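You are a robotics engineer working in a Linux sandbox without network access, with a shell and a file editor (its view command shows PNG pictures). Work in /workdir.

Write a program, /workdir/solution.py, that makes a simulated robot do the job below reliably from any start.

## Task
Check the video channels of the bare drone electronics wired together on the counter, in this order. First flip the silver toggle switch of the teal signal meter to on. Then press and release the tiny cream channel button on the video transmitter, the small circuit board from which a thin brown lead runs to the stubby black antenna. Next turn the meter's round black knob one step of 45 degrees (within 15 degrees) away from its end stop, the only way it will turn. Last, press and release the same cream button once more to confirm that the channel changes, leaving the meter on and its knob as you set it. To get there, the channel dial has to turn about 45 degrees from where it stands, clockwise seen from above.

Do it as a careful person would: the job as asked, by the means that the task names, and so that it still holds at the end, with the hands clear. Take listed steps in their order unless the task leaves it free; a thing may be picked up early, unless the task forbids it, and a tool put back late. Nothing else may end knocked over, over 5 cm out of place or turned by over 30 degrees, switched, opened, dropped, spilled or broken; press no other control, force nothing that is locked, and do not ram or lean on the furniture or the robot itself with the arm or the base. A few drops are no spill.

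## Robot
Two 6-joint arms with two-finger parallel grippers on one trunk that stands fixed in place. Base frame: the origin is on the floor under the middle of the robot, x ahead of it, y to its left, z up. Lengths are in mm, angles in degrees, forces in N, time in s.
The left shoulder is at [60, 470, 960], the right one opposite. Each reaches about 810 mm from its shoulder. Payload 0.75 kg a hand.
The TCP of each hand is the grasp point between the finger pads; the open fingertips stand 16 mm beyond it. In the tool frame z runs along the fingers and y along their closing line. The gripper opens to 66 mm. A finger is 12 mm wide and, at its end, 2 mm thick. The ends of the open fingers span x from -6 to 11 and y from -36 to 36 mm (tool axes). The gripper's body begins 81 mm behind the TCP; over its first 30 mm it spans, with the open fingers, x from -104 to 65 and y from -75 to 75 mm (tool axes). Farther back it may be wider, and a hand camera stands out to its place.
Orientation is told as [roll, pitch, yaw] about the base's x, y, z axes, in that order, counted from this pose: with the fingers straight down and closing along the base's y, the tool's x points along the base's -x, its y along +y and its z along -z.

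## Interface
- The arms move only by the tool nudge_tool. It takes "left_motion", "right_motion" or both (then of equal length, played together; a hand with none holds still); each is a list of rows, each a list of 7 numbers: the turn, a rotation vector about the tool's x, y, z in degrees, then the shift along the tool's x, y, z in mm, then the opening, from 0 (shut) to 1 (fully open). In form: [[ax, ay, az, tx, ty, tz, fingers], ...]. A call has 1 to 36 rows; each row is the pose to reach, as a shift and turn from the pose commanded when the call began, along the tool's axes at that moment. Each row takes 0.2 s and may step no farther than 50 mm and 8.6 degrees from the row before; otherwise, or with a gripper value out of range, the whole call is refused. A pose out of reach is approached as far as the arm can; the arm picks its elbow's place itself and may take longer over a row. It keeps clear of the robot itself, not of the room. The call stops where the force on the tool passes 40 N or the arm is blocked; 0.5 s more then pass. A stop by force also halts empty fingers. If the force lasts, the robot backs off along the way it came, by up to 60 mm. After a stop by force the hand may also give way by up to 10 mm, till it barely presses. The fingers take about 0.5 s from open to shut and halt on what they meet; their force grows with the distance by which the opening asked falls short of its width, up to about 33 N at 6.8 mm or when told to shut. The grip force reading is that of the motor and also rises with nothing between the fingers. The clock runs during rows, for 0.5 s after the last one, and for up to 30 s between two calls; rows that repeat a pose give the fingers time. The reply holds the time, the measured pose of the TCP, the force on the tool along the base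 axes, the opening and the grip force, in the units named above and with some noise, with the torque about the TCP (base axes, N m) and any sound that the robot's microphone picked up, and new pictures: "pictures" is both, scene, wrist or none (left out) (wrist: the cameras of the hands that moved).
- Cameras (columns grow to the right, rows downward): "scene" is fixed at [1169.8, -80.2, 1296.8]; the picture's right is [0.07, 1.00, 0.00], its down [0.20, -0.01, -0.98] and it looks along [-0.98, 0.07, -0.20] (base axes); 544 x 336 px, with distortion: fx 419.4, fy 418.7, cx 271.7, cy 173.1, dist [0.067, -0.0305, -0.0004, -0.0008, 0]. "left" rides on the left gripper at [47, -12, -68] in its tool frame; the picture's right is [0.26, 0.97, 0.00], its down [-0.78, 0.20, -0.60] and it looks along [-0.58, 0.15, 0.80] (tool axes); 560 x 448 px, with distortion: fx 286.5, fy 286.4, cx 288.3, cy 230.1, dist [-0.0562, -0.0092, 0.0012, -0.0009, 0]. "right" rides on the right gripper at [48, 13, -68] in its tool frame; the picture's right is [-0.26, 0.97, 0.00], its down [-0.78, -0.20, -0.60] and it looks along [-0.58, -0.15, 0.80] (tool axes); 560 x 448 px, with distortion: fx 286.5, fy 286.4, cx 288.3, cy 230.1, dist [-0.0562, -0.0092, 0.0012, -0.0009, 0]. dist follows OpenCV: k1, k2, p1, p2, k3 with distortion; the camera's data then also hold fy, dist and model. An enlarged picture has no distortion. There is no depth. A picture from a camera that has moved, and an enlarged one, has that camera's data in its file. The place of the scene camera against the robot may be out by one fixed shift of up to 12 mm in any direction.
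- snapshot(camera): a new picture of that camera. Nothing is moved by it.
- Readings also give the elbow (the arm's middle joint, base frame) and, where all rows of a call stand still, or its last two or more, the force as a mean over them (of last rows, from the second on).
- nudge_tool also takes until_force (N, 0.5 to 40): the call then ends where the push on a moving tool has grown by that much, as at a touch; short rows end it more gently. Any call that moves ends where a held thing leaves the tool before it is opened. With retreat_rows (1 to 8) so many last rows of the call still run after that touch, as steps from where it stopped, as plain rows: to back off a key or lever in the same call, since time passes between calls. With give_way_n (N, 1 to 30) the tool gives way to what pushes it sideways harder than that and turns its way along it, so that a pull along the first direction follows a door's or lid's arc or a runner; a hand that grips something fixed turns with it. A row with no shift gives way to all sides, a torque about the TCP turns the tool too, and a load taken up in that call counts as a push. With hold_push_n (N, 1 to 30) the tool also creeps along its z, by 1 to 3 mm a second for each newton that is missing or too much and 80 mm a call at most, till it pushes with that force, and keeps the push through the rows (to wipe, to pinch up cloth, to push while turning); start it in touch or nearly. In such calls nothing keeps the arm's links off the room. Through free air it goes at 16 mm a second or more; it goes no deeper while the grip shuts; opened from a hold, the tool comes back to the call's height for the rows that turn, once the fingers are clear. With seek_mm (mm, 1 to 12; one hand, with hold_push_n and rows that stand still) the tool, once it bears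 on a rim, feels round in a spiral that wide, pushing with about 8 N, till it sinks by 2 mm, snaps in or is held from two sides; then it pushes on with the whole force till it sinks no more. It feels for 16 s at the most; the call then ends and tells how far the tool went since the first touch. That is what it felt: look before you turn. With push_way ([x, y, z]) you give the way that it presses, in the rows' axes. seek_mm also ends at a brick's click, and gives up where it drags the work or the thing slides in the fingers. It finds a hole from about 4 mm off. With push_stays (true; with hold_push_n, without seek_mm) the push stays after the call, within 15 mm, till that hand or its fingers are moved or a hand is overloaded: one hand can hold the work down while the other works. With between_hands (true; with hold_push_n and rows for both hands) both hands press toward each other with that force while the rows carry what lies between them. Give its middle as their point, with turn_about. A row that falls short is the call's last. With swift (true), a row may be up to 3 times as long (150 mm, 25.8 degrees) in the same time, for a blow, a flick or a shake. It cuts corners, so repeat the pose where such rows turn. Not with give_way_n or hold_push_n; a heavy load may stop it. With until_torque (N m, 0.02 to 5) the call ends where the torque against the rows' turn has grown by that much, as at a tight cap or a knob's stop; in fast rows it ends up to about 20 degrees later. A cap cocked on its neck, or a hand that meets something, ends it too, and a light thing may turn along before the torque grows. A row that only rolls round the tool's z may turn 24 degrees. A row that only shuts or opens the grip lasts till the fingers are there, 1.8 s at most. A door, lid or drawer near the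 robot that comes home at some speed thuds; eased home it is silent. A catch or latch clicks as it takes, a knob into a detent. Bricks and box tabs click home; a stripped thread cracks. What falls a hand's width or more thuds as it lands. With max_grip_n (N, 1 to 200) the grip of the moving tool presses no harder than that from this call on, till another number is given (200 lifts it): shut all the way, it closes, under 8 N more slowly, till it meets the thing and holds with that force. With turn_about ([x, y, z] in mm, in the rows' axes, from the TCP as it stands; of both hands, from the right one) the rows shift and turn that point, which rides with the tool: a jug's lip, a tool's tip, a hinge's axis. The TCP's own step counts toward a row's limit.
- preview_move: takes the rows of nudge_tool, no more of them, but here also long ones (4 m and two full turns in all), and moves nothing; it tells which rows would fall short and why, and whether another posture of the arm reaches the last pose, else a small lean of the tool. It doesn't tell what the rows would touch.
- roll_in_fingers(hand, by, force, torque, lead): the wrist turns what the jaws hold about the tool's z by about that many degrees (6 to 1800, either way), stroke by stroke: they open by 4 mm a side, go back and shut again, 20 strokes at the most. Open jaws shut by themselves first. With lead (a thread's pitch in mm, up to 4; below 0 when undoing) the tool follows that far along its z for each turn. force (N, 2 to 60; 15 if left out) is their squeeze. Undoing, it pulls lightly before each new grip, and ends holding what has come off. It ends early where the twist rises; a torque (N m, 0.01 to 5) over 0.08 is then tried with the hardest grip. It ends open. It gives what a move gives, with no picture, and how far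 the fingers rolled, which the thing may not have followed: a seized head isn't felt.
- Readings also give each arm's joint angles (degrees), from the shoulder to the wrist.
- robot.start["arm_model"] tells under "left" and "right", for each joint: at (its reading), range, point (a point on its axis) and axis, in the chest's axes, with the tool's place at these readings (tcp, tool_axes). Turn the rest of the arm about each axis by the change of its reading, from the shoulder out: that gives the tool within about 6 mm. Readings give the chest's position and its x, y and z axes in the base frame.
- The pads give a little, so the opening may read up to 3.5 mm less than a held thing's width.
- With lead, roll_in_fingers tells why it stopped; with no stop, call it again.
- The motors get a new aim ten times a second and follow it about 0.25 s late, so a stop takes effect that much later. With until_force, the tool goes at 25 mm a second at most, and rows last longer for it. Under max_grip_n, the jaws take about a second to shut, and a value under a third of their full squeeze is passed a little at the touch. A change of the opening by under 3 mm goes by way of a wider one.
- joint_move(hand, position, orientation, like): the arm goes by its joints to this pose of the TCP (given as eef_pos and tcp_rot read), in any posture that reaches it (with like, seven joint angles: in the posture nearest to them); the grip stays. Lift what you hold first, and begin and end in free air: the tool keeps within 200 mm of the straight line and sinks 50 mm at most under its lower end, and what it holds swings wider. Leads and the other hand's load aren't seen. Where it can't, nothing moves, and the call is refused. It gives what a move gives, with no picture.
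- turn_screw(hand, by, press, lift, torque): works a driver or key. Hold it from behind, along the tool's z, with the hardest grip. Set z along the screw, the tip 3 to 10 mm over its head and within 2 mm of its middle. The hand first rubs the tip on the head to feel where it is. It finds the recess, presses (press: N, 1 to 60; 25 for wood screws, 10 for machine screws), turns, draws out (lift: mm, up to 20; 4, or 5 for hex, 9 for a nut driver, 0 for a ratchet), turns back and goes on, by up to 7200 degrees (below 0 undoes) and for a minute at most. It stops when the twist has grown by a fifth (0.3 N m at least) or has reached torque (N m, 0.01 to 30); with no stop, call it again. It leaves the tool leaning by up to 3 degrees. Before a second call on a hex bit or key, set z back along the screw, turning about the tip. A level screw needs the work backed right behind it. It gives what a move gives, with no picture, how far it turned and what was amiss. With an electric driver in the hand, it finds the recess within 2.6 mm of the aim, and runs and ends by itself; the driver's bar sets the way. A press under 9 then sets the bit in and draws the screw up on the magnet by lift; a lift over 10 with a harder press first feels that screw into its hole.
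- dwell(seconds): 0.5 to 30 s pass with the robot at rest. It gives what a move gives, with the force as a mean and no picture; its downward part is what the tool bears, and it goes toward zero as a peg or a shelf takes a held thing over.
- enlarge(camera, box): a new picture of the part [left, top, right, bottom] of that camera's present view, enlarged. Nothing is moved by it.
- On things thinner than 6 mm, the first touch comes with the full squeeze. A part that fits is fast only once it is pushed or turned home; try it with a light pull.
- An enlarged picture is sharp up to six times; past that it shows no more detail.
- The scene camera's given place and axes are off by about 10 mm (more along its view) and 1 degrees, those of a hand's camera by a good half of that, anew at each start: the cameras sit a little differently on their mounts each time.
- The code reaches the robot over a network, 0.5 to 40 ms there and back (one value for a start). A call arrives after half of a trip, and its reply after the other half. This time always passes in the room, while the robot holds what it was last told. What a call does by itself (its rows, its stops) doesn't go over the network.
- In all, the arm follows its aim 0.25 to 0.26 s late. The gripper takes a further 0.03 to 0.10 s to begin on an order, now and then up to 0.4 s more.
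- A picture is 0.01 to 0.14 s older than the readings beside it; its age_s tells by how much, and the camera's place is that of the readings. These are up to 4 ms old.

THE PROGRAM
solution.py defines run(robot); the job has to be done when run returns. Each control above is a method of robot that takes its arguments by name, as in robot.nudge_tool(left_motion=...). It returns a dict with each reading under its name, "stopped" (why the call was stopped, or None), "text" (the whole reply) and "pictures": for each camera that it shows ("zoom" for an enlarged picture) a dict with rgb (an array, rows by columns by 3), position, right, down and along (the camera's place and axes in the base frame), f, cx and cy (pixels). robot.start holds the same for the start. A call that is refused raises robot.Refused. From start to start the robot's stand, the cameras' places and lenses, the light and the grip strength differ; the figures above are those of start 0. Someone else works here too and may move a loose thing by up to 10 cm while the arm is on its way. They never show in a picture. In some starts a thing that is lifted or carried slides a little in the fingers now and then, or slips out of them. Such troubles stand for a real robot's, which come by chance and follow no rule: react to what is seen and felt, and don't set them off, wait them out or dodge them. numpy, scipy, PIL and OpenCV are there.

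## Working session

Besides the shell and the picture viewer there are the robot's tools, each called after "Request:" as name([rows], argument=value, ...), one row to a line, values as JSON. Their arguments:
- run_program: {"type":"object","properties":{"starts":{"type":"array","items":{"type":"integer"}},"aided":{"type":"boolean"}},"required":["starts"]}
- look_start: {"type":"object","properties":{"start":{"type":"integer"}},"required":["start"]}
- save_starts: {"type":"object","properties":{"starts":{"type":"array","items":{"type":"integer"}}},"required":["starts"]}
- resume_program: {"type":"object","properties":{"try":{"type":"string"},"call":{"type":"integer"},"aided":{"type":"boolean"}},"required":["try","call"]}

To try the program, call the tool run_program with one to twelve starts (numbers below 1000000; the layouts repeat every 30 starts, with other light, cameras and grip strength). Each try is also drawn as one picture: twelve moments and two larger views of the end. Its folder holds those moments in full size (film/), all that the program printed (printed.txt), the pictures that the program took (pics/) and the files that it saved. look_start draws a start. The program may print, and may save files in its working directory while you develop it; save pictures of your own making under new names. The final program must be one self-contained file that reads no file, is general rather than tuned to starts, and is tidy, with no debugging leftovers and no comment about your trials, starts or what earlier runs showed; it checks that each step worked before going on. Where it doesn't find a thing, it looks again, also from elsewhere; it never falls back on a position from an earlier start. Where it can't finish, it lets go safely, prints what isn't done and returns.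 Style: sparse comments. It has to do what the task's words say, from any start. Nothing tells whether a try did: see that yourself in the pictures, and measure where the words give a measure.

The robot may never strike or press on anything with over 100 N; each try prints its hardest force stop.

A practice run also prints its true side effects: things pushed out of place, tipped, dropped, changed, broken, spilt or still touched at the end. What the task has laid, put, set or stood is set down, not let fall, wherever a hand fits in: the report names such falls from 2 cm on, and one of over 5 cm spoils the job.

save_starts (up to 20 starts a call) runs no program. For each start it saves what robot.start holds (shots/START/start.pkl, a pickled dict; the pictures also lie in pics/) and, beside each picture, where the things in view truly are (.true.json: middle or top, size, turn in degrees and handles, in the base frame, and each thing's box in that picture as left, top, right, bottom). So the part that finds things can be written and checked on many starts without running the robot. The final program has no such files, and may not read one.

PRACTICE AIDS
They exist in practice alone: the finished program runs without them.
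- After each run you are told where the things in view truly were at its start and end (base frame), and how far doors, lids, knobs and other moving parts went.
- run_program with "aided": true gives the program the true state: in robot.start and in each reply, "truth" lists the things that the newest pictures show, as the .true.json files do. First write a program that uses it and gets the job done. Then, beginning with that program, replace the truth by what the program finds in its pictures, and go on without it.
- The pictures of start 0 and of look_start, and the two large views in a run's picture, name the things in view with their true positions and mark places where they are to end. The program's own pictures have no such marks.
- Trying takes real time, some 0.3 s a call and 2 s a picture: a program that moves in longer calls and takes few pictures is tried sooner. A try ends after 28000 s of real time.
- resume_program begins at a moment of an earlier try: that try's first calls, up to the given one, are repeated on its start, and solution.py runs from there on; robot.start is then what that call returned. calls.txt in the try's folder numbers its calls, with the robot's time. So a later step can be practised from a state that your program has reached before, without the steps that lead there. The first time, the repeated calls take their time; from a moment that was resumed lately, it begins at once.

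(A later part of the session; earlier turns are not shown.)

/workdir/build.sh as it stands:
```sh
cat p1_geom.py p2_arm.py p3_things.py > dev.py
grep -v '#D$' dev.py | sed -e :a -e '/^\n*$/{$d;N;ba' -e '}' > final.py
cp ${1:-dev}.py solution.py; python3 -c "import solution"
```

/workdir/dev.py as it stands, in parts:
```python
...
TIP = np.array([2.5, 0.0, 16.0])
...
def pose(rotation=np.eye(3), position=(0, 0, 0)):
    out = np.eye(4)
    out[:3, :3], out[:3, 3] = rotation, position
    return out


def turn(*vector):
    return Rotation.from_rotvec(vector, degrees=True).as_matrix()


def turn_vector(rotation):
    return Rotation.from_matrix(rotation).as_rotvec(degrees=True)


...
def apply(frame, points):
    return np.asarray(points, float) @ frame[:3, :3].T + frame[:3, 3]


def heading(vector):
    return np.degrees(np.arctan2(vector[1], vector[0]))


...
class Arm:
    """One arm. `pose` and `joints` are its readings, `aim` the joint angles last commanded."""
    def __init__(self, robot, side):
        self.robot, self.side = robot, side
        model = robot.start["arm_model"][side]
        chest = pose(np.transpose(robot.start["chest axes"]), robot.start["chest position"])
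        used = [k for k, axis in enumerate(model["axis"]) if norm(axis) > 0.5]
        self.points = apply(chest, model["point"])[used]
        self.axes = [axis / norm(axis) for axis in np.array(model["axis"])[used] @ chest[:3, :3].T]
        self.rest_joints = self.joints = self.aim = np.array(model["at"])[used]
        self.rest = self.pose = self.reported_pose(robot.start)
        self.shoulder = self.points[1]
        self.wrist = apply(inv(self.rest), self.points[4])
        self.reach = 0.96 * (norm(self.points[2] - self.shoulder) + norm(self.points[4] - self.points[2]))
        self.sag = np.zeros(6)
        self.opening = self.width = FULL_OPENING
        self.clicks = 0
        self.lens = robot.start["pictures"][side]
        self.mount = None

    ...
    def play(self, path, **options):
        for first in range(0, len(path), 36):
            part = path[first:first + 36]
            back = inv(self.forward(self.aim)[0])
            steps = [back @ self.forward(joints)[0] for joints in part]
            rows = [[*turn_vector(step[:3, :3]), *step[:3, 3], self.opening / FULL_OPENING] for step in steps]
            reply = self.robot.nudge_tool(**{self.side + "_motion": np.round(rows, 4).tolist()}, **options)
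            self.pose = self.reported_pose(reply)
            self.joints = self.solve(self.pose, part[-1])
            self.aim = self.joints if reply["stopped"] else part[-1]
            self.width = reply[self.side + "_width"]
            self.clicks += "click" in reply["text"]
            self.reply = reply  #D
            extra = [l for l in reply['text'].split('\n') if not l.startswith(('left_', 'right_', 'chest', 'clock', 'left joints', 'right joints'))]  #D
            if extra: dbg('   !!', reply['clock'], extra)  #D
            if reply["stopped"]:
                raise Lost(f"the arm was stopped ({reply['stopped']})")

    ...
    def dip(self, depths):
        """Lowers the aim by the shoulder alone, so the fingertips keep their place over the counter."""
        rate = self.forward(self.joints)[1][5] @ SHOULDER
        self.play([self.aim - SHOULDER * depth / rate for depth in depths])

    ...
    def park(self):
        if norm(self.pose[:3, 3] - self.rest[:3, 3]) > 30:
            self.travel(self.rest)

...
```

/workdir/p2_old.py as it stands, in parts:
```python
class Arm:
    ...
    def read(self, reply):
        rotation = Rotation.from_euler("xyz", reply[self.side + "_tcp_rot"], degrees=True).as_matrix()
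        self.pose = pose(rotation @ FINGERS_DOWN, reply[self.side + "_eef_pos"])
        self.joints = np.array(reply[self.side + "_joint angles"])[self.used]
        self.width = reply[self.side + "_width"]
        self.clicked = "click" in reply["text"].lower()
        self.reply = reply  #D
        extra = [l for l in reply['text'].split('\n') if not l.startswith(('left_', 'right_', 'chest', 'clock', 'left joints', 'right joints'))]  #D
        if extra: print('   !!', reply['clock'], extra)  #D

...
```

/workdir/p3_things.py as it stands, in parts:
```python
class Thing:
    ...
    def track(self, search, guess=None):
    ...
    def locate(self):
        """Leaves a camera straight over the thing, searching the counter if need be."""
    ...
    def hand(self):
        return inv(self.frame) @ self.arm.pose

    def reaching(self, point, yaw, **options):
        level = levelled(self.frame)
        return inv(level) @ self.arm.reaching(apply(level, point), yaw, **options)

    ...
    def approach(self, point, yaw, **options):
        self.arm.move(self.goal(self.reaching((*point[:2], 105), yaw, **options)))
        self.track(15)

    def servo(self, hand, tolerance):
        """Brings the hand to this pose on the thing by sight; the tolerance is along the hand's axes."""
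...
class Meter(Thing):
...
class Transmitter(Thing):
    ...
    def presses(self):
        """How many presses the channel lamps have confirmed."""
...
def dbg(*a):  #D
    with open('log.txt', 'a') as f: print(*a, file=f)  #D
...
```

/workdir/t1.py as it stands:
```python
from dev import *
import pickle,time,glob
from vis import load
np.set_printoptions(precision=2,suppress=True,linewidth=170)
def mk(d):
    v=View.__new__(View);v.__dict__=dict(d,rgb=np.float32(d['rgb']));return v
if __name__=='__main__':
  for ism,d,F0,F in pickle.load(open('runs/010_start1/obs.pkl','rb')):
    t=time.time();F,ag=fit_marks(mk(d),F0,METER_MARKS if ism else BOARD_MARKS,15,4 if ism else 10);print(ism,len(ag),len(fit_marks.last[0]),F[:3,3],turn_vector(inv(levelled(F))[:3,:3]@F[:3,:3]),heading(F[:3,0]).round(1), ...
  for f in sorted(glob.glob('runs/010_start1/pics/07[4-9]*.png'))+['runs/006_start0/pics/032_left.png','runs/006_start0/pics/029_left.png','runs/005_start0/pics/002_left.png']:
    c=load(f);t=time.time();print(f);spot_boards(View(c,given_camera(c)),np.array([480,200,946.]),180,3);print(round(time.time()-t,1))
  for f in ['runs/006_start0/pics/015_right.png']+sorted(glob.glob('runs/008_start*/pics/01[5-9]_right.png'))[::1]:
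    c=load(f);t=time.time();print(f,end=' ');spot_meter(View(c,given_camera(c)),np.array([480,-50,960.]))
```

```bash
cd /workdir && cat p3_things.py; cat exp.py; cat show.py; ls runs
```

```text
class Thing:
    """Something on the counter. `frame` is its pose as the camera of `arm` last saw it, in `view`."""

    def __init__(self, arms):
        self.arms = arms
        self.arm = self.frame = self.view = None

    def track(self, search, guess=None):
        guess = self.frame if guess is None else guess
        view = self.arm.look(apply(guess, self.middle), self.radius + search)
        frame, agreeing = fit_marks(view, guess, self.marks, search, self.per_mm)
        log(self, view, guess, frame, agreeing)  #D
        if len(agreeing) < 6:
            raise Lost(f"the {self.name} does not show where it was")
        self.frame, self.view = frame, view

    def inspect(self, point, distance, spin):
        """Looks down on the point with the nearer arm, and finds the thing round it."""
        self.arm, other = sorted(self.arms, key=lambda arm: norm(point - arm.shoulder) - 30 * (arm is self.arm))
        other.park()
        self.arm.overlook(point, distance, spin)
        known = [self.frame] if self.frame is not None and norm(self.frame[:3, 3] - point) < 50 else []
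        for guess in chain(known, self.guesses(point)):
            with suppress(Lost):
                return self.track(18, guess)
        raise Lost(f"the {self.name} is not in view")

    def locate(self):
        """Leaves a camera straight over the thing, searching the counter if need be."""
        for spin in (150, 90):
            lookouts = [np.array([x, y, self.likely_height()]) for x, y in LOOKOUTS]
            if self.frame is not None:
                lookouts.sort(key=lambda point: norm(point - self.frame[:3, 3]))
                with suppress(Lost):
                    return self.inspect(self.frame[:3, 3], NEAR_VIEW, spin)
            for point in lookouts:
                with suppress(Lost):
                    self.inspect(point, FAR_VIEW, spin)
                    return self.inspect(self.frame[:3, 3], NEAR_VIEW, spin)
        raise Failed(f"the {self.name} was not found")

    def hand(self):
        return inv(self.frame) @ self.arm.pose

    def reaching(self, point, yaw, **options):
        level = levelled(self.frame)
        return inv(level) @ self.arm.reaching(apply(level, point), yaw, **options)

    def goal(self, hand):
        """The reading that puts the hand at this pose on the thing.

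        The thing lies level, so a tilt that it seems to have is the camera's and must not slant the way there.
        """
        way = way_to(hand, self.hand())[3:]
        self.frame = pose(position=(levelled(self.frame) - self.frame)[:3, :3] @ way) @ self.frame
        return self.frame @ hand

    def approach(self, point, yaw, **options):
        self.arm.move(self.goal(self.reaching((*point[:2], 105), yaw, **options)))
        self.track(15)

    def servo(self, hand, tolerance):
        """Brings the hand to this pose on the thing by sight; the tolerance is along the hand's axes."""
        for _ in range(5):
            self.arm.place(self.goal(hand), 0.8 * np.array(tolerance))
            self.track(8)
            if (abs(miss(hand, self.hand())) < tolerance).all():
                return
        raise Lost(f"the hand does not settle over the {self.name}")


class Meter(Thing):
    name, marks, per_mm, middle, radius = "meter", METER_MARKS, 4, (0, 0, 0), 75
    dial_goal = None

    def likely_height(self):
        return self.arms[0].shoulder[2]

    def guesses(self, near):
        yield from spot_meter(self.arm.look(near, 300), near)

    def is_on(self):
        """Whether the lever stands at ON and the display shows writing."""
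        off, on = (match_mark(self.view, self.frame, mark, 1.5, self.per_mm).max() for mark in (LEVER_OFF, LEVER_ON))
        x, y = grid(DISPLAY.half_x - 4, DISPLAY.half_y - 4, 3)
        green = blur(self.view.flatten(self.frame, x + DISPLAY.x, y, DISPLAY.z)[..., 1], 1)
        writing = np.percentile(cv2.morphologyEx(green, cv2.MORPH_TOPHAT, np.ones((31, 31))), 92)
        dbg('is_on', writing, off, on)  #D
        return on > off and writing > 40

    def dial(self):
        """The clockwise angle of the knob's white pointer."""
        angles, radii = np.mgrid[0:360, 3:9.6:0.5]
        cos, sin = np.cos(np.radians(angles)), np.sin(np.radians(angles))
        left, middle, right = (
            self.view.flatten(self.frame, KNOB[0] + radii * sin + aside * cos, KNOB[1] + radii * cos - aside * sin,
                              KNOB_TOP).min(2) for aside in (-2, 0, 2))
        ridge = gaussian_filter1d((middle - np.maximum(left, right)).mean(1), 4, mode="wrap")
        dbg('dial', wrap(ridge.argmax()), ridge.max())  #D
        if ridge.max() < 15:
            raise Lost("the knob's pointer does not show")
        return wrap(float(ridge.argmax()))

    def turn_to_go(self):
        if self.dial_goal is None:
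            self.dial_goal = self.dial() + KNOB_STEP
        return wrap(self.dial_goal - self.dial())

    def is_stepped(self):
        return abs(self.turn_to_go()) < 8

    def flip_switch(self):
        """Pushes the lever with the shut fingers, slightly downward so that the light meter keeps its hold."""
        arm = self.arm
        bearing = arm.bearing(apply(self.frame, SWITCH))
        spins = [wrap(heading(self.frame[:3, 0]) + side - bearing) for side in (-90, 90)]
        yaw = bearing + max((spin for spin in spins if abs(spin) < 165), key=abs)
        start, end = SWITCH + (-18, 0, 16), SWITCH + (-1.5, 0, 10)
        self.approach(SWITCH, yaw)
        above = self.reaching(SWITCH + (0, 0, 50), yaw)
        self.servo(above, 5)
        arm.grip(1)

        def at(point):
            return self.goal(pose(position=point - apply(above, TIP)) @ above)

        arm.move(at(start + (-3, 0, 18)), 5)
        arm.place(at(start), 2)
        dbg('push from', apply(self.hand(), TIP))  #D
        arm.move(at(end), 1.5)
        dbg('push to', apply(self.hand(), TIP))  #D
        arm.move(at(end + (-14, 0, 25)), 5)

    def turn_knob(self):
        arm = self.arm
        angle = np.clip(self.turn_to_go(), -60, 60)
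        yaw = arm.bearing(apply(self.frame, KNOB)) + angle / 2
        self.approach(KNOB, yaw, toward=yaw)
        arm.opening = loose = 2 * KNOB_RADIUS + 20
        self.servo(self.reaching(KNOB + (0, 0, 35), yaw, toward=yaw), 4)
        self.servo(self.reaching(KNOB + (0, 0, 7.5), yaw, toward=yaw), (1.8, 1.2, 2))
        try:
            arm.grip(0, max_grip_n=10)
            dbg('gripped', arm.width)  #D
            if abs(arm.width - 2 * KNOB_RADIUS) > 4:
                raise Lost("the fingers did not close on the knob")
            axis, pivot = -self.frame[:3, 2], apply(self.frame, KNOB)
            arm.glide([swing(axis * part, pivot) @ arm.pose for part in np.linspace(0, angle, 25)[1:]])
            dbg('turned', apply(self.hand(), TIP), arm.width)  #D
        finally:
            arm.grip(loose)


class Transmitter(Thing):
    name, marks, per_mm, middle, radius = "transmitter", BOARD_MARKS, 10, (-15, 2, 0), 20

    def __init__(self, meter):
        super().__init__(meter.arms)
        self.meter = meter
        self.lit = None
        self.strokes = self.confirmed = 0

    def likely_height(self):
        return self.meter.frame[2, 3] - METER_SIZE[2] + BUTTON_HEIGHT

    def guesses(self, near):
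        yield from spot_boards(self.arm.look(near, 140), near, 160, 3)

    def redness(self, point):
        x, y = grid(0.4, 0.3, 10)
        return self.view.flatten(self.frame, x + point[0], y + point[1], point[2])[..., 0].mean()

    def presses(self):
        """How many presses the channel lamps have confirmed."""
        glows = [self.redness(point) for point in CHANNEL_LAMPS]
        threshold = (max(*glows, self.redness(POWER_LAMP[1:4])) + self.redness(BARE_BOARD)) / 2
        lit = [glow > threshold for glow in glows]
        dbg('lamps', sum(lit), np.array(glows), self.redness(POWER_LAMP[1:4]), self.redness(BARE_BOARD), 'strokes', self.strokes)  #D
        if self.strokes and lit != self.lit:
            self.confirmed, self.strokes = self.confirmed + 1, 0
        self.lit = lit
        return self.confirmed

    def press_button(self):
        """Presses with the edge of the shut fingers, which fits between the shield and the antenna plug."""
        arm = self.arm
        spot, yaw = np.array([2.2, -0.3, 0]), heading(self.frame[:3, 0])
        self.approach(spot + (-30, 0, 0), yaw)
        self.servo(self.reaching(spot + (-8, 0, 40), yaw), 6)
        arm.opening = 1
        self.servo(self.reaching(spot + (0, 0, 17), yaw), (1.2, 0.6, 4))
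        for _ in range(12):
            if apply(self.hand(), TIP)[2] > 8:
                arm.dip((1, 2, 3, 3))
        self.track(5)
        *aside, gap = apply(self.hand(), TIP) - spot
        if (np.abs(aside) > (2.2, 1.3)).any():
            raise Lost("the fingertips drifted off the button")
        stroke = gap + 7 + 3 * self.strokes
        self.strokes += 1
        arm.dip([*np.arange(1.5, stroke, 1.5), stroke, stroke, stroke, 0, -15, -30, -40])


def carry_out(thing, is_done, act):
    """Acts on the thing till a fresh look shows the step done."""
    for tries_left in range(TRIES, -1, -1):
        try:
            thing.locate()
            if is_done():
                return
            if tries_left:
                act()
        except Lost as trouble:
            print(f"Looking again: {trouble}.")
            dbg('LOST', trouble)  #D
    raise Failed(f"the {thing.name} does not show it after {TRIES} tries")


def run(robot):
    arms = [Arm(robot, side) for side in ("right", "left")]
    meter = Meter(arms)
    transmitter = Transmitter(meter)
    steps = [
        ("switch the meter on", meter, meter.is_on, meter.flip_switch),
        ("press the channel button", transmitter, lambda: transmitter.presses() >= 1, transmitter.press_button),
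        ("turn the knob one step", meter, meter.is_stepped, meter.turn_knob),
        ("press the button again", transmitter, lambda: transmitter.presses() >= 2, transmitter.press_button),
        ("leave the meter on", meter, meter.is_on, meter.flip_switch),
    ]
    try:
        while steps:
            carry_out(*steps[0][1:])
            steps.pop(0)
        dbg('final dial', meter.dial())  #D
    except (Failed, robot.Refused) as trouble:
        print(f"Stopped: {trouble}. Not done: {'; '.join(step[0] for step in steps)}.")
    finally:
        for arm in arms:
            try:
                arm.park()
            except (Lost, robot.Refused) as trouble:
                print(f"The {arm.side} hand is not clear: {trouble}.")


OBS = []  #D
def dbg(*a):  #D
    with open('log.txt', 'a') as f: print(*a, file=f)  #D
def log(thing, view, guess, frame, agreeing):  #D
    import pickle  #D
    OBS.append((thing.name, dict(view.__dict__, rgb=np.uint8(view.rgb)), guess.copy(), frame.copy(), thing.arm.pose))  #D
    pickle.dump(OBS[-1], open('obs%03d.pkl' % len(OBS), 'wb'))  #D
    dbg('see', len(OBS), thing.name, thing.arm.side, 't', thing.arm.reply['clock'], 'n', len(agreeing), frame[:3, 3], turn_vector(frame[:3, :3] @ inv(levelled(frame))[:3, :3])[:2], '%.1f' % heading(frame[:3, 0]), 'tip', apply(inv(frame) @ thing.arm.pose, TIP))  #D
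np.set_printoptions(precision=2, suppress=True, linewidth=170)  #D
def run(robot):
    d=np.array([t for t in robot.start['truth'] if t['name']=='channel dial'][0]['pivot'])
    arms = [Arm(robot, side) for side in ("right", "left")]
    M=Meter(arms);M.frame=pose(position=d+[24,18,0]);B=Transmitter(M);B.frame=pose(turn(0,0,-72),d+[62,216,-28]);B.locate()
    arm=B.arm;spot, yaw = np.array([2.2, -0.3, 0]), heading(B.frame[:3, 0])
    B.approach(spot + (-30, 0, 0), yaw)
    B.servo(B.reaching(spot + (-8, 0, 40), yaw), 6)
    arm.opening = 1
    heard=lambda:arm.reply['text'].count('click')
    def where(): return apply(B.hand(),TIP)-spot
    for k in range(8):
        B.servo(B.reaching(spot + (0, 0, 17), yaw), (1.4, 0.8, 4))
        for _ in range(12):
            if where()[2] > 8: arm.dip((1, 2, 3, 3))
        B.track(5);a=where();F=B.frame.copy();B.presses();n0=sum(B.lit);q0=arm.joints
        stroke=a[2]+(7,4)[k%2]
        arm.dip([*np.arange(1.5, stroke, 1.5), stroke]);c1=heard();B.track(5);b=where();F1=B.frame.copy();q1=arm.joints;lag=(arm.aim-arm.sag-arm.joints)[1]
        arm.dip(-stroke+np.array([0,-15,-30,-40]));c2=heard();B.track(8);B.presses()
        dbg('PRESS',(7,4)[k%2],'clicks',c1,c2,'lamps',n0,sum(B.lit),'before',a,'down',b,'tilt',turn_vector(F[:3,:3].T@F1[:3,:3]).round(1),'moved',(inv(F)@F1)[:3,3].round(1),'dq',(q1-q0).round(1),'lag %.2f'%lag)
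    arm.park()
# usage: show.py run ncols mode idx...   (mode: raw scale | flat)
from t1 import *
import sys
run,nc,mode=sys.argv[1],int(sys.argv[2]),sys.argv[3]
out=[]
for k in sys.argv[4:]:
    r=run
    if ':' in k: r,k=k.split(':')
    name,d,F0,F,P=pickle.load(open(glob.glob('runs/%s*/obs%03d.pkl'%(r,int(k)))[0],'rb'))[:5];v=mk(d)
    if mode=='flat':
        X,Y=np.mgrid[66:-66:396j,58:-58:348j] if name=='meter' else np.mgrid[8:-36:396j,22:-16.67:348j]
        im=np.uint8(v.flatten(F,X,Y,0)).copy()
    else: im=cv2.resize(np.uint8(v.rgb),(int(560*float(mode)),int(448*float(mode))),interpolation=cv2.INTER_AREA)
    cv2.putText(im,r+' '+k,(3,14),0,.5,(255,255,0),1);out.append(im)
while len(out)%nc: out.append(out[0]*0)
cv2.imwrite('pics/a.png',np.vstack([np.hstack(out[i:i+nc]) for i in range(0,len(out),nc)])[...,::-1])
002_start1
004_start0
005_start0
006_start0
007_start0
008_start2
008_start8
009_start8
010_start1
011_start1
011_start5
012_start0
013_start0
014_start0
015_start0
015_start8
016_start0
016_start5
016_start8
017_start0
018_start8
019_start1
019_start8
```

```bash
cd /workdir && grep -h PRESS runs/019_start*/log.txt; tail -30 runs/019_start8/log.txt; cat runs/019_start8/printed.txt | tail -20; ls runs/019_start8 | tail -8
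```

```text
PRESS 7 clicks 1 0 lamps 3 4 before [-0.18 -1.34  7.34] down [-0.24 -0.45 -0.07] tilt [-0.3  0.1 -0.3] moved [ 0.3  0.2 -0.2] dq [ 0.   1.3 -1.  -0.2  0.6  0. ] lag 1.43
PRESS 4 clicks 1 0 lamps 4 1 before [-1.11 -0.81  6.74] down [-0.23 -0.24  0.09] tilt [0.6 0.4 0.1] moved [-0.  -0.  -0.3] dq [ 0.   1.  -0.5  0.   0.1  0. ] lag 0.98
PRESS 7 clicks 1 1 lamps 1 2 before [-0.67 -0.88  4.2 ] down [-0.05 -0.47  0.12] tilt [-0.4  0.8  0. ] moved [ 0.1  0.4 -0.4] dq [-0.   0.7 -0.4 -0.   0.1 -0. ] lag 1.50
PRESS 4 clicks 1 0 lamps 2 3 before [ 0.52 -0.13  7.38] down [ 0.15 -0.32  0.22] tilt [ 0.1  0.5 -0. ] moved [ 0.7  0.6 -0.4] dq [-0.   1.2 -0.8  0.   0.5 -0. ] lag 1.04
PRESS 7 clicks 1 0 lamps 3 4 before [-0.05  0.39  7.6 ] down [0.27 0.63 0.12] tilt [-0.4  0.6 -0.1] moved [-0.2  0.2 -0.5] dq [-0.   0.7  0.2  0.  -0.3 -0. ] lag 1.49
PRESS 4 clicks 1 0 lamps 4 1 before [0.74 0.73 7.68] down [0.1  0.31 0.12] tilt [0.8 0.4 0.1] moved [ 0.1  0.3 -0.3] dq [-0.   0.9 -0.1  0.   0.2 -0. ] lag 1.50
PRESS 7 clicks 1 0 lamps 1 2 before [-0.44 -0.09  7.84] down [0.76 0.78 0.16] tilt [ 0.5  0.1 -0. ] moved [-0.5  0.2 -0.1] dq [-0.   0.9 -0.1 -0.  -0.2 -0. ] lag 1.16
PRESS 4 clicks 1 0 lamps 2 3 before [0.29 0.36 5.52] down [0.61 0.58 0.05] tilt [ 0.3  0.1 -0. ] moved [-0.5 -0.2 -0.1] dq [-0.   0.6 -0.1  0.   0.1 -0. ] lag 1.41
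PRESS 7 clicks 1 0 lamps 3 4 before [-0.75 -0.6   4.63] down [-0.4  -0.23  0.05] tilt [-0.3  0.4 -0.1] moved [-0.   0.2 -0.2] dq [-0.   0.7 -0.5  0.1  0.2 -0.1] lag 1.49
PRESS 4 clicks 1 0 lamps 4 1 before [ 0.29 -0.08  5.93] down [-0.23  0.33  0.22] tilt [0.4 0.  0.1] moved [-0.   0.4 -0.3] dq [-0.   1.  -0.7 -0.1  0.6 -0. ] lag 1.16
PRESS 7 clicks 1 0 lamps 1 2 before [-0.56 -0.01  3.5 ] down [0.05 0.49 0.32] tilt [0.2 0.4 0.1] moved [ 0.1  0.4 -0.3] dq [-0.   0.7 -0.5 -0.   0.2  0.1] lag 1.62
PRESS 4 clicks 1 0 lamps 2 3 before [ 0.62 -0.2   7.74] down [ 0.75 -0.12  0.37] tilt [0.1 0.1 0. ] moved [ 0.2  0.3 -0.1] dq [ 0.   0.9 -0.4  0.   0.1  0. ] lag 1.21
PRESS 7 clicks 1 0 lamps 3 4 before [-0.38  0.33  7.42] down [-0.1   0.47  0.28] tilt [-0.1  0.6  0.1] moved [-0.2  0.5 -0.5] dq [-0.   0.8 -0.  -0.  -0.2  0.1] lag 1.77
PRESS 4 clicks 1 0 lamps 4 1 before [-0.41 -0.28  6.04] down [-0.11 -0.12  0.38] tilt [-0.   0.7  0.2] moved [-0.1 -0.  -0.4] dq [ 0.1  0.5  0.2 -0.1 -0.4  0.1] lag 1.67
PRESS 4 clicks 1 0 lamps 2 3 before [ 0.62 -0.2   7.74] down [ 0.75 -0.12  0.37] tilt [0.1 0.1 0. ] moved [ 0.2  0.3 -0.1] dq [ 0.   0.9 -0.4  0.   0.1  0. ] lag 1.21
   place [-2.13  0.4  -6.38] [ 1.06  1.79 -0.27] [-0.07 -1.03  0.11  0.4  -0.31 -0.09]
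   place [-1.26  1.22 -3.19] [ 1.17  2.13 -0.04] [-0.06 -0.94  0.24  0.42 -0.28 -0.07]
   place [ 0.02  0.   -0.91] [ 1.09  1.7  -0.05] [-0.03 -0.97  0.39  0.35 -0.46 -0.03]
see 20 transmitter left t 163.1 n 13 [559.09 175.19 948.02] [-3.18 -0.26] -70.6 tip [ 2.27 -0.28 17.7 ]
see 21 transmitter left t 171.2 n 13 [559.06 175.63 947.69] [-3.25 -0.23] -70.6 tip [1.82 0.03 7.42]
lamps 3 [230.33 236.82 233.9   65.31] 223.10039 31.222626 strokes 0
   !! 173.9 ['heard: click']
see 22 transmitter left t 173.9 n 12 [559.46 175.93 947.2 ] [-2.72  0.07] -70.5 tip [2.1  0.17 0.28]
see 23 transmitter left t 175.4 n 13 [559.32 174.66 948.11] [-3.18  0.04] -70.6 tip [ 1.64 -0.63 21.99]
lamps 4 [207.4  211.54 209.11 207.83] 197.18988 41.05658 strokes 0
PRESS 7 clicks 1 0 lamps 3 4 before [-0.38  0.33  7.42] down [-0.1   0.47  0.28] tilt [-0.1  0.6  0.1] moved [-0.2  0.5 -0.5] dq [-0.   0.8 -0.  -0.  -0.2  0.1] lag 1.77
   place [-0.5   0.26 -5.  ] [ 1.55  2.46 -0.08] [-0.03 -0.97  0.39  0.35 -0.46 -0.03]
   place [ 1.67 -0.98  3.45] [ 1.36  2.41 -0.17] [-0.03 -0.98  0.07  0.36 -0.26 -0.03]
   place [-0.36  0.09  0.59] [ 1.65  2.8  -0.25] [-0.04 -0.94 -0.07  0.35 -0.04 -0.09]
see 24 transmitter left t 187.5 n 13 [559.72 175.04 948.01] [-3.22 -0.04] -70.6 tip [ 2.64 -0.54 16.55]
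see 25 transmitter left t 197.3 n 13 [559.46 175.72 947.79] [-3.2  -0.14] -70.5 tip [ 1.79 -0.58  6.04]
lamps 4 [219.21 222.28 224.96 220.12] 212.62535 29.118242 strokes 0
   !! 199.4 ['heard: click']
see 26 transmitter left t 199.4 n 11 [559.41 175.84 947.33] [-2.57  0.11] -70.3 tip [ 2.09 -0.42  0.38]
see 27 transmitter left t 200.9 n 12 [559.5  174.97 948.11] [-3.17 -0.1 ] -70.6 tip [ 1.98 -0.47 21.71]
lamps 1 [246.61  72.94  54.1   49.52] 239.11038 49.279995 strokes 0
PRESS 4 clicks 1 0 lamps 4 1 before [-0.41 -0.28  6.04] down [-0.11 -0.12  0.38] tilt [-0.   0.7  0.2] moved [-0.1 -0.  -0.4] dq [ 0.1  0.5  0.2 -0.1 -0.4  0.1] lag 1.67
   place [-0.78  0.39 -4.64] [ 1.87  3.03 -0.21] [-0.04 -0.94 -0.07  0.35 -0.04 -0.09]
   place [-0.06  0.5  -0.97] [ 1.81  3.22 -0.16] [-0.02 -0.94  0.01  0.36 -0.09 -0.07]
see 28 transmitter left t 207.0 n 13 [559.49 174.87 947.88] [-3.25 -0.29] -70.5 tip [ 1.83  0.24 18.26]
see 29 transmitter left t 215.2 n 13 [559.35 175.65 947.7 ] [-3.16 -0.39] -70.5 tip [ 0.91 -0.68  8.01]
lamps 1 [216.51  61.64  41.62  36.99] 213.6319 31.511501 strokes 0
   !! 218.1 ['heard: click']
see 30 transmitter left t 218.1 n 4 [564.47 176.21 945.62] [-1.28 -2.85] -70.7 tip [ 1.08 -4.12  1.83]
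Traceback (most recent call last):
  File "solution.py", line 833, in run
    arm.dip([*np.arange(1.5, stroke, 1.5), stroke]);c1=heard();B.track(5);b=where();F1=B.frame.copy();q1=arm.joints;lag=(arm.aim-arm.sag-arm.joints)[1]
                                                               ~~~~~~~^^^
  File "solution.py", line 577, in track
    raise Lost(f"the {self.name} does not show where it was")
<run_path>.Lost: the transmitter does not show where it was
obs026.pkl
obs027.pkl
obs028.pkl
obs029.pkl
obs030.pkl
pics
printed.txt
solution.py
```

```bash
cd /workdir && python3 show.py 019_start8 2 1.0 26 28 29 30; ls runs/019_start8; tail -5 runs/019_start8/calls.txt | cut -c1-300
```

```text
calls.txt
film
film.png
log.txt
obs001.pkl
obs002.pkl
obs003.pkl
obs004.pkl
obs005.pkl
obs006.pkl
obs007.pkl
obs008.pkl
obs009.pkl
obs010.pkl
obs011.pkl
obs012.pkl
obs013.pkl
obs014.pkl
obs015.pkl
obs016.pkl
obs017.pkl
obs018.pkl
obs019.pkl
obs020.pkl
obs021.pkl
obs022.pkl
obs023.pkl
obs024.pkl
obs025.pkl
obs026.pkl
obs027.pkl
obs028.pkl
obs029.pkl
obs030.pkl
pics
printed.txt
solution.py
119 213.9 s nudge_tool
120 215.2 s nudge_tool
121 215.2 s enlarge
122 218.1 s nudge_tool
123 218.1 s enlarge
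```

View /workdir/pics/a.png

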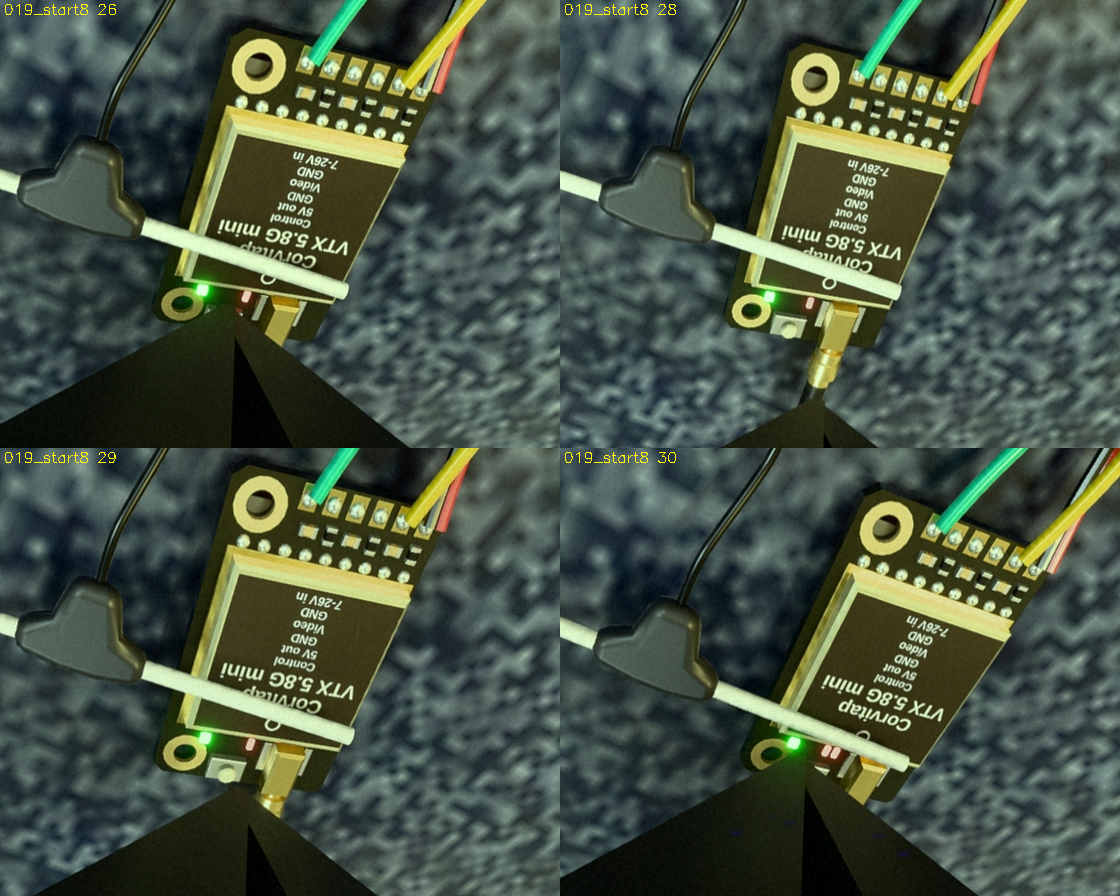

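```bash
cd /workdir && python3 - <<'E'
s=open('p2_arm.py').read()
s=s.replace("        self.clicks = 0\n","        self.clicked = False\n")
s=s.replace("""            self.clicks += "click" in reply["text"]\n""","""            self.clicked = "click" in reply["text"]\n""")
open('p2_arm.py','w').write(s)
s=open('p3_things.py').read()
old=s[s.index("        stroke = gap + 7"):s.index("def carry_out")]
new='''        self.strokes += 1
        arm.dip(np.linspace(0, gap + 2, 8)[1:])
        for _ in range(3 + self.strokes):
            if not arm.clicked:
                dbg('   deeper')  #D
                arm.dip([1.5])
        arm.dip((-5, -20, -35, -45))


'''
s=s.replace(old,new)
open('p3_things.py','w').write(s)
E
cat > exp.py <<'E'
def run(robot):
    d=np.array([t for t in robot.start['truth'] if t['name']=='channel dial'][0]['pivot'])
    arms = [Arm(robot, side) for side in ("right", "left")]
    M=Meter(arms);M.frame=pose(position=d+[24,18,0]);B=Transmitter(M);B.frame=pose(turn(0,0,-72),d+[62,216,-28]);B.locate()
    arm=B.arm;spot, yaw = np.array([2.2, -0.3, 0]), heading(B.frame[:3, 0])
    B.approach(spot + (-30, 0, 0), yaw)
    B.servo(B.reaching(spot + (-8, 0, 40), yaw), 6)
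    arm.opening = 1
    def where(): return apply(B.hand(),TIP)-spot
    for k in range(8):
        B.servo(B.reaching(spot + (0, 0, 17), yaw), (1.4, 0.8, 4))
        for _ in range(12):
            if where()[2] > 8: arm.dip((1, 2, 3, 3))
        B.track(5);a=where();F=B.frame.copy();B.presses();n0=sum(B.lit);q0=arm.joints
        arm.dip(np.linspace(0, a[2] + 1, 8)[1:]);n=0
        for _ in range(6):
            if not arm.clicked: arm.dip([1.5]);n+=1
        c1=arm.clicked;B.track(5);b=where();F1=B.frame.copy();q1=arm.joints;lag=(arm.aim-arm.sag-arm.joints)[1]
        arm.dip((-5, -20, -35, -45));c2=arm.clicked;B.track(8);B.presses()
        dbg('PRESS',1+1.5*n,'clicks',c1,c2,'lamps',n0,sum(B.lit),'before',a,'down',b,'tilt',turn_vector(F[:3,:3].T@F1[:3,:3]).round(1),'moved',(inv(F)@F1)[:3,3].round(1),'dq',(q1-q0).round(1),'lag %.2f'%lag)
    arm.park()
E
sh build.sh && cat dev.py exp.py > solution.py
```

```text
(no output)
```

Request:
run_program(starts=[0,2,8], aided=true)

```text
start 0: the program ran to its end; ended at 222 s after 147 calls; force stops 0; side effects: none; picture: runs/020_start0/film.png
truly, at the start (base frame, mm): meter power switch middle [443.0, -42.0, 987.0], turned to -18.0 degrees (shut -18.0, open 18.0); channel dial middle [446.0, -88.0, 985.0], turned to -0.0 degrees (shut 0.0, open 180.0); battery pack middle [461.0, 455.0, 949.0], turned -87.0 degrees; black battery lead middle [462.0, 406.0, 949.0]; balance lead middle [464.0, 407.0, 946.0]; red battery lead middle [468.0, 406.0, 949.0]; balance plug middle [459.0, 385.0, 942.0], turned -134.0 degrees; third drone motor bell middle [400.0, 308.0, 950.0], turned to -0.0 degrees (shut 0.0, open 360.0); battery plug middle [468.0, 377.0, 943.0], turned 78.0 degrees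; drone power socket middle [469.0, 371.0, 943.0], turned 78.0 degrees; motor leads middle [432.0, 304.0, 946.0]; red power lead middle [477.0, 337.0, 942.0]; fourth drone motor middle [413.0, 267.0, 947.0], turned 9.0 degrees; motor leads middle [436.0, 281.0, 945.0]; fourth drone motor bell middle [411.0, 258.0, 947.0], turned to 0.2 degrees (shut 0.0, open 360.0); flight stack case lid middle [546.0, 375.0, 974.0], turned to -0.0 degrees (shut 0.0, open 170.0)
truly, at the end (base frame, mm): meter power switch middle [443.0, -42.0, 987.0], turned to -18.0 degrees (shut -18.0, open 18.0); channel button middle [509.0, 129.0, 945.0], slid to -0.0 (shut 0.0, open 0.0); channel dial middle [446.0, -88.0, 985.0], turned to -0.0 degrees (shut 0.0, open 180.0); battery pack middle [461.0, 455.0, 949.0], turned -87.0 degrees; black battery lead middle [462.0, 406.0, 949.0]; red battery lead middle [468.0, 406.0, 949.0]; third drone motor bell middle [400.0, 309.0, 950.0], turned to 0.0 degrees (shut 0.0, open 360.0); battery plug middle [468.0, 378.0, 943.0], turned 91.0 degrees; drone power socket middle [469.0, 371.0, 943.0], turned 91.0 degrees; motor leads middle [432.0, 304.0, 946.0]; red power lead middle [477.0, 338.0, 942.0]; motor leads middle [435.0, 281.0, 945.0]; fourth drone motor bell middle [411.0, 259.0, 947.0], turned to 0.3 degrees (shut 0.0, open 360.0); flight stack case lid middle [546.0, 375.0, 974.0], turned to -0.0 degrees (shut 0.0, open 170.0); speed controller board middle [474.0, 307.0, 946.0], turned -74.0 degrees; flight stack case middle [554.0, 382.0, 973.0], turned -51.0 degrees
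truly, parts that move: meter power switch turns from -18 (shut) to 18 (open) degrees: -18 at the start, -18 to -18 on the way, -18 at the end; channel dial turns from 0 (shut) to 180 (open) degrees: -0 at the start, -0 to -0 on the way, -0 at the end; third drone motor bell turns from 0 (shut) to 360 (open) degrees: -0 at the start, -0 to -0 on the way, 0 at the end; fourth drone motor bell turns from 0 (shut) to 360 (open) degrees: 0.2 at the start, 0.2 to 0.3 on the way, 0.3 at the end; flight stack case lid turns from 0 (shut) to 170 (open) degrees: -0 at the start, -0 to -0 on the way, -0 at the end; first drone motor bell turns from 0 (shut) to 360 (open) degrees: -0 at the start, -0 to -0 on the way, -0 at the end; second drone motor bell turns from 0 (shut) to 360 (open) degrees: 0 at the start, 0 to 0 on the way, -0 at the end; channel button slides from 0 (shut) to 0 (open) mm: -0 at the start, -0 to 0.5 on the way, -0 at the end

start 2: the program ran to its end; ended at 209 s after 136 calls; force stops 0; side effects: none; picture: runs/020_start2/film.png
truly, at the start (base frame, mm): meter power switch middle [393.0, 8.0, 987.0], turned to -18.0 degrees (shut -18.0, open 18.0); channel dial middle [396.0, -38.0, 985.0], turned to -0.0 degrees (shut 0.0, open 180.0); black battery lead middle [412.0, 456.0, 949.0]; battery pack middle [411.0, 505.0, 949.0], turned -87.0 degrees; red battery lead middle [418.0, 456.0, 949.0]; balance lead middle [414.0, 457.0, 946.0]; third drone motor bell middle [350.0, 358.0, 950.0], turned to -0.0 degrees (shut 0.0, open 360.0); balance plug middle [409.0, 435.0, 942.0], turned -134.0 degrees; third drone motor middle [356.0, 361.0, 947.0], turned 35.0 degrees; battery plug middle [418.0, 427.0, 943.0], turned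 78.0 degrees; drone power socket middle [419.0, 421.0, 943.0], turned 78.0 degrees; black power lead middle [415.0, 386.0, 942.0]; red power lead middle [427.0, 387.0, 942.0]; motor leads middle [386.0, 331.0, 945.0]; fourth drone motor middle [363.0, 317.0, 947.0], turned 9.0 degrees; flight stack case lid middle [496.0, 425.0, 974.0], turned to -0.0 degrees (shut 0.0, open 170.0)
truly, at the end (base frame, mm): meter power switch middle [393.0, 8.0, 987.0], turned to -18.0 degrees (shut -18.0, open 18.0); channel button middle [456.0, 178.0, 945.0], slid to -0.0 (shut 0.0, open 0.0); channel dial middle [396.0, -38.0, 985.0], turned to -0.0 degrees (shut 0.0, open 180.0); battery pack middle [411.0, 505.0, 949.0], turned -87.0 degrees; red battery lead middle [418.0, 456.0, 949.0]; third drone motor bell middle [350.0, 358.0, 950.0], turned to -0.0 degrees (shut 0.0, open 360.0); drone power socket middle [419.0, 421.0, 943.0], turned 78.0 degrees; red power lead middle [427.0, 387.0, 942.0]; motor leads middle [386.0, 331.0, 945.0]; fourth drone motor bell middle [361.0, 308.0, 947.0], turned to 0.2 degrees (shut 0.0, open 360.0); flight stack case lid middle [496.0, 425.0, 974.0], turned to -0.0 degrees (shut 0.0, open 170.0); speed controller board middle [424.0, 357.0, 946.0], turned -86.0 degrees; flight stack case middle [504.0, 432.0, 973.0], turned -51.0 degrees; motor leads middle [463.0, 356.0, 942.0]; drone camera middle [463.0, 328.0, 946.0], turned -80.0 degrees; first drone motor bell middle [494.0, 366.0, 947.0], turned to -0.0 degrees (shut 0.0, open 360.0)
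truly, parts that move: meter power switch turns from -18 (shut) to 18 (open) degrees: -18 at the start, -18 to -18 on the way, -18 at the end; channel dial turns from 0 (shut) to 180 (open) degrees: -0 at the start, -0 to -0 on the way, -0 at the end; third drone motor bell turns from 0 (shut) to 360 (open) degrees: -0 at the start, -0 to -0 on the way, -0 at the end; flight stack case lid turns from 0 (shut) to 170 (open) degrees: -0 at the start, -0 to -0 on the way, -0 at the end; first drone motor bell turns from 0 (shut) to 360 (open) degrees: -0 at the start, -0 to -0 on the way, -0 at the end; second drone motor bell turns from 0 (shut) to 360 (open) degrees: 0 at the start, 0 to 0 on the way, 0 at the end; fourth drone motor bell turns from 0 (shut) to 360 (open) degrees: 0.2 at the start, 0.2 to 0.2 on the way, 0.2 at the end; channel button slides from 0 (shut) to 0 (open) mm: -0 at the start, -0 to 0.5 on the way, -0 at the end

start 8: the program ran to its end; ended at 255 s after 151 calls; force stops 0; side effects: none; picture: runs/020_start8/film.png
truly, at the start (base frame, mm): channel dial middle [496.0, -38.0, 985.0], turned to -0.0 degrees (shut 0.0, open 180.0); third drone motor bell middle [450.0, 358.0, 950.0], turned to -0.0 degrees (shut 0.0, open 360.0); black battery lead middle [512.0, 456.0, 949.0]; battery pack middle [511.0, 505.0, 949.0], turned -87.0 degrees; red battery lead middle [518.0, 456.0, 949.0]; balance plug middle [509.0, 435.0, 942.0], turned -134.0 degrees; battery plug middle [518.0, 427.0, 943.0], turned 78.0 degrees; drone power socket middle [519.0, 421.0, 943.0], turned 78.0 degrees; motor leads middle [486.0, 331.0, 945.0]; black power lead middle [515.0, 386.0, 942.0]; speed controller board middle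 [524.0, 357.0, 946.0], turned -86.0 degrees; flight stack case lid middle [596.0, 425.0, 974.0], turned to -0.0 degrees (shut 0.0, open 170.0); flight stack case middle [604.0, 432.0, 973.0], turned -51.0 degrees; flight controller board middle [541.0, 280.0, 944.0], turned -84.0 degrees; first drone motor bell middle [594.0, 366.0, 947.0], turned to -0.0 degrees (shut 0.0, open 360.0); second drone motor bell middle [593.0, 318.0, 947.0], turned to 0.0 degrees (shut 0.0, open 360.0)
truly, at the end (base frame, mm): channel button middle [560.0, 178.0, 945.0], slid to -0.0 (shut 0.0, open 0.0); channel dial middle [496.0, -38.0, 985.0], turned to -0.0 degrees (shut 0.0, open 180.0); third drone motor bell middle [450.0, 358.0, 950.0], turned to -0.0 degrees (shut 0.0, open 360.0); battery pack middle [511.0, 505.0, 949.0], turned -87.0 degrees; motor leads middle [486.0, 331.0, 945.0]; flight stack case lid middle [596.0, 425.0, 974.0], turned to -0.0 degrees (shut 0.0, open 170.0); flight stack case middle [604.0, 432.0, 973.0], turned -51.0 degrees; flight controller board middle [541.0, 280.0, 944.0], turned -84.0 degrees; second drone motor bell middle [593.0, 318.0, 947.0], turned to 0.0 degrees (shut 0.0, open 360.0); transmitter control wire middle [548.0, 238.0, 944.0]; radio receiver middle [535.0, 224.0, 942.0], turned -88.0 degrees; transmitter power wire middle [553.0, 240.0, 944.0]; transmitter video wire middle [554.0, 239.0, 945.0]; aerial lead middle [534.0, 202.0, 944.0]; receiver aerial middle [537.0, 188.0, 946.0], turned -76.0 degrees; video transmitter board middle [557.0, 194.0, 943.0], turned 117.0 degrees
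truly, parts that move: channel dial turns from 0 (shut) to 180 (open) degrees: -0 at the start, -0 to -0 on the way, -0 at the end; third drone motor bell turns from 0 (shut) to 360 (open) degrees: -0 at the start, -0 to -0 on the way, -0 at the end; flight stack case lid turns from 0 (shut) to 170 (open) degrees: -0 at the start, -0 to -0 on the way, -0 at the end; first drone motor bell turns from 0 (shut) to 360 (open) degrees: -0 at the start, -0 to -0 on the way, -0 at the end; second drone motor bell turns from 0 (shut) to 360 (open) degrees: 0 at the start, 0 to 0 on the way, 0 at the end; throttle stick turns from -26 (shut) to 26 (open) degrees: -26 at the start, -26 to -26 on the way, -26 at the end; channel button slides from 0 (shut) to 0 (open) mm: -0 at the start, -0 to 0.5 on the way, -0 at the end
```

```bash
cd /workdir && grep -h PRESS runs/020_start*/log.txt
```

```text
PRESS 2.5 clicks True False lamps 3 4 before [-0.5   0.18  6.66] down [-0.38  0.34 -0.03] tilt [-0.3 -0.  -0.1] moved [-0.1 -0.9 -0.5] dq [-0.   0.7  0.1  0.1 -0.1  0.1] lag 0.90
PRESS 2.5 clicks True False lamps 4 1 before [-0.58  0.71  6.89] down [-0.87  0.51 -0.13] tilt [0.1 0.5 0.2] moved [ 1.1  0.4 -0.3] dq [-0.   0.8 -0.2  0.  -0.2  0. ] lag 1.25
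PRESS 2.5 clicks True False lamps 1 2 before [-0.61  0.64  6.34] down [-0.05  1.   -0.24] tilt [ 0.1 -0.1 -0.1] moved [-0.2 -0.7  0.1] dq [-0.   0.5  0.3  0.1 -0.4 -0. ] lag 1.40
PRESS 5.5 clicks True False lamps 2 3 before [-1.48 -0.3   3.38] down [-0.13  0.44 -0.27] tilt [ 0.1  0.2 -0. ] moved [-0.4 -0.6 -0.5] dq [ 0.   0.5 -0.   0.  -0.3  0. ] lag 1.36
PRESS 2.5 clicks True False lamps 3 4 before [-0.74 -0.9   3.77] down [-0.47 -0.06 -0.11] tilt [-0.6  0.2 -0.1] moved [-0.3 -0.5  0.1] dq [ 0.   0.4  0.1 -0.2 -0.2  0. ] lag 1.34
PRESS 7.0 clicks True False lamps 4 1 before [-0.2  -0.28  7.88] down [-0.45  0.12 -0.13] tilt [0.6 0.1 0.1] moved [ 0.7  0.2 -0.4] dq [-0.1  1.1 -0.5 -0.   0.2 -0. ] lag 1.32
PRESS 4.0 clicks True False lamps 1 2 before [ 0.32 -1.03  3.57] down [ 1.68 -0.09  0.1 ] tilt [-0.1  0.  -0. ] moved [-0.  -0.  -0.3] dq [-0.1  0.7 -0.6  0.1  0.  -0. ] lag 0.93
PRESS 1.0 clicks True False lamps 2 4 before [1.2  0.13 7.86] down [0.66 0.14 0.09] tilt [ 0.1  0.1 -0.1] moved [ 0.2 -1.  -0.3] dq [0.  0.7 0.1 0.  0.  0. ] lag 1.21
PRESS 4.0 clicks True False lamps 3 4 before [-0.25 -0.12  6.6 ] down [0.08 0.49 0.14] tilt [-1.1  0.9 -0. ] moved [-0.5  0.  -0.6] dq [ 0.   0.9 -0.1 -0.1 -0.   0. ] lag 1.26
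PRESS 4.0 clicks True False lamps 4 1 before [-0.36 -0.38  5.97] down [ 0.1  -0.01  0.01] tilt [1.  0.3 0.1] moved [-0.1  0.5 -0.3] dq [-0.   0.8 -0.2 -0.  -0.1 -0. ] lag 1.15
PRESS 1.0 clicks True False lamps 1 2 before [-0.26 -0.05  7.9 ] down [0.15 0.17 0.18] tilt [-0.   0.2 -0. ] moved [-1.1  0.1 -0.3] dq [-0.   1.  -0.2  0.   0.2 -0.1] lag 1.00
PRESS 4.0 clicks True True lamps 2 3 before [-0.4  -0.39  6.45] down [-0.22 -0.24 -0.08] tilt [0.5 0.  0. ] moved [ 0.5  0.5 -0.4] dq [ 0.   0.9 -0.1 -0.  -0.2 -0. ] lag 1.13
PRESS 4.0 clicks True False lamps 3 4 before [-0.7  -0.06  6.81] down [-0.28 -0.17  0.12] tilt [-0.4  0.2  0.2] moved [-0.2  0.4  0. ] dq [-0.   0.8 -0.   0.1 -0.1 -0. ] lag 1.25
PRESS 4.0 clicks True False lamps 4 1 before [-1.04 -0.01  6.41] down [-0.47  0.36  0.03] tilt [0.8 0.1 0.2] moved [ 0.4  0.2 -0.5] dq [ 0.   0.7  0.1  0.  -0.5  0.1] lag 1.34
PRESS 1.0 clicks True False lamps 1 2 before [-0.71  0.21  6.98] down [-0.76  0.76  0.1 ] tilt [ 0.9 -0.2  0. ] moved [-0.5  0.   0.1] dq [ 0.   0.8 -0.1 -0.2  0.1  0. ] lag 0.97
PRESS 1.0 clicks True False lamps 2 3 before [-0.47  0.24  3.56] down [-0.61  0.16  0.21] tilt [ 0.   0.  -0.1] moved [-0.4 -0.1  0.1] dq [-0.   0.4 -0.   0.   0.1 -0. ] lag 0.98
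PRESS 4.0 clicks True False lamps 3 4 before [-1.05 -0.24  6.52] down [-1.44  0.64 -0.05] tilt [-0.3  0.1 -0.1] moved [-0.2  0.2  0.2] dq [ 0.   1.  -0.6 -0.3  0.4  0.1] lag 1.14
PRESS 2.5 clicks True False lamps 4 2 before [-0.8  -0.53  6.55] down [-0.66  0.85  0.16] tilt [ 0.4  0.1 -0. ] moved [-0.3  0.2 -0.5] dq [-0.   1.1 -0.7 -0.2  0.4 -0.1] lag 1.11
PRESS 1.0 clicks True False lamps 2 3 before [-0.88 -0.02  8.83] down [-0.78 -0.07  0.14] tilt [-0.1  0.1 -0. ] moved [-0.3  0.3 -0.4] dq [-0.   0.9  0.1  0.1 -0.2 -0.1] lag 1.51
PRESS 2.5 clicks True False lamps 3 4 before [-0.51 -0.36  4.75] down [-0.47 -0.31  0.14] tilt [-0.1 -0.1 -0.3] moved [ 0.1  0.3 -0.1] dq [-0.1  0.6 -0.2  0.2  0.  -0. ] lag 1.27
PRESS 1.0 clicks True False lamps 4 1 before [-0.51 -0.59  7.36] down [-0.19 -0.08  0.22] tilt [ 0.3 -0.3  0.1] moved [-0.3  0.4 -0.1] dq [ 0.   0.8 -0.1 -0.1 -0.1  0. ] lag 1.34
PRESS 1.0 clicks True False lamps 1 2 before [-0.34 -0.27  7.05] down [-0.66  0.31  0.18] tilt [0.1 0.3 0.1] moved [-0.3  0.5 -0.4] dq [-0.   0.8 -0.1 -0.2 -0.   0. ] lag 1.47
PRESS 2.5 clicks True False lamps 2 3 before [-0.68  0.05  5.79] down [-0.87 -0.06  0.16] tilt [ 0.2 -0.1 -0. ] moved [ 0.3  0.3 -0.4] dq [ 0.   0.8 -0.4  0.   0.3  0. ] lag 1.34
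PRESS 2.5 clicks True False lamps 3 4 before [ 0.38 -0.48  7.42] down [-0.37 -0.28  0.21] tilt [-0.3  0.4 -0.1] moved [-0.3  0.1 -0.2] dq [-0.1  0.6  0.2  0.1 -0.1 -0.1] lag 1.78
```

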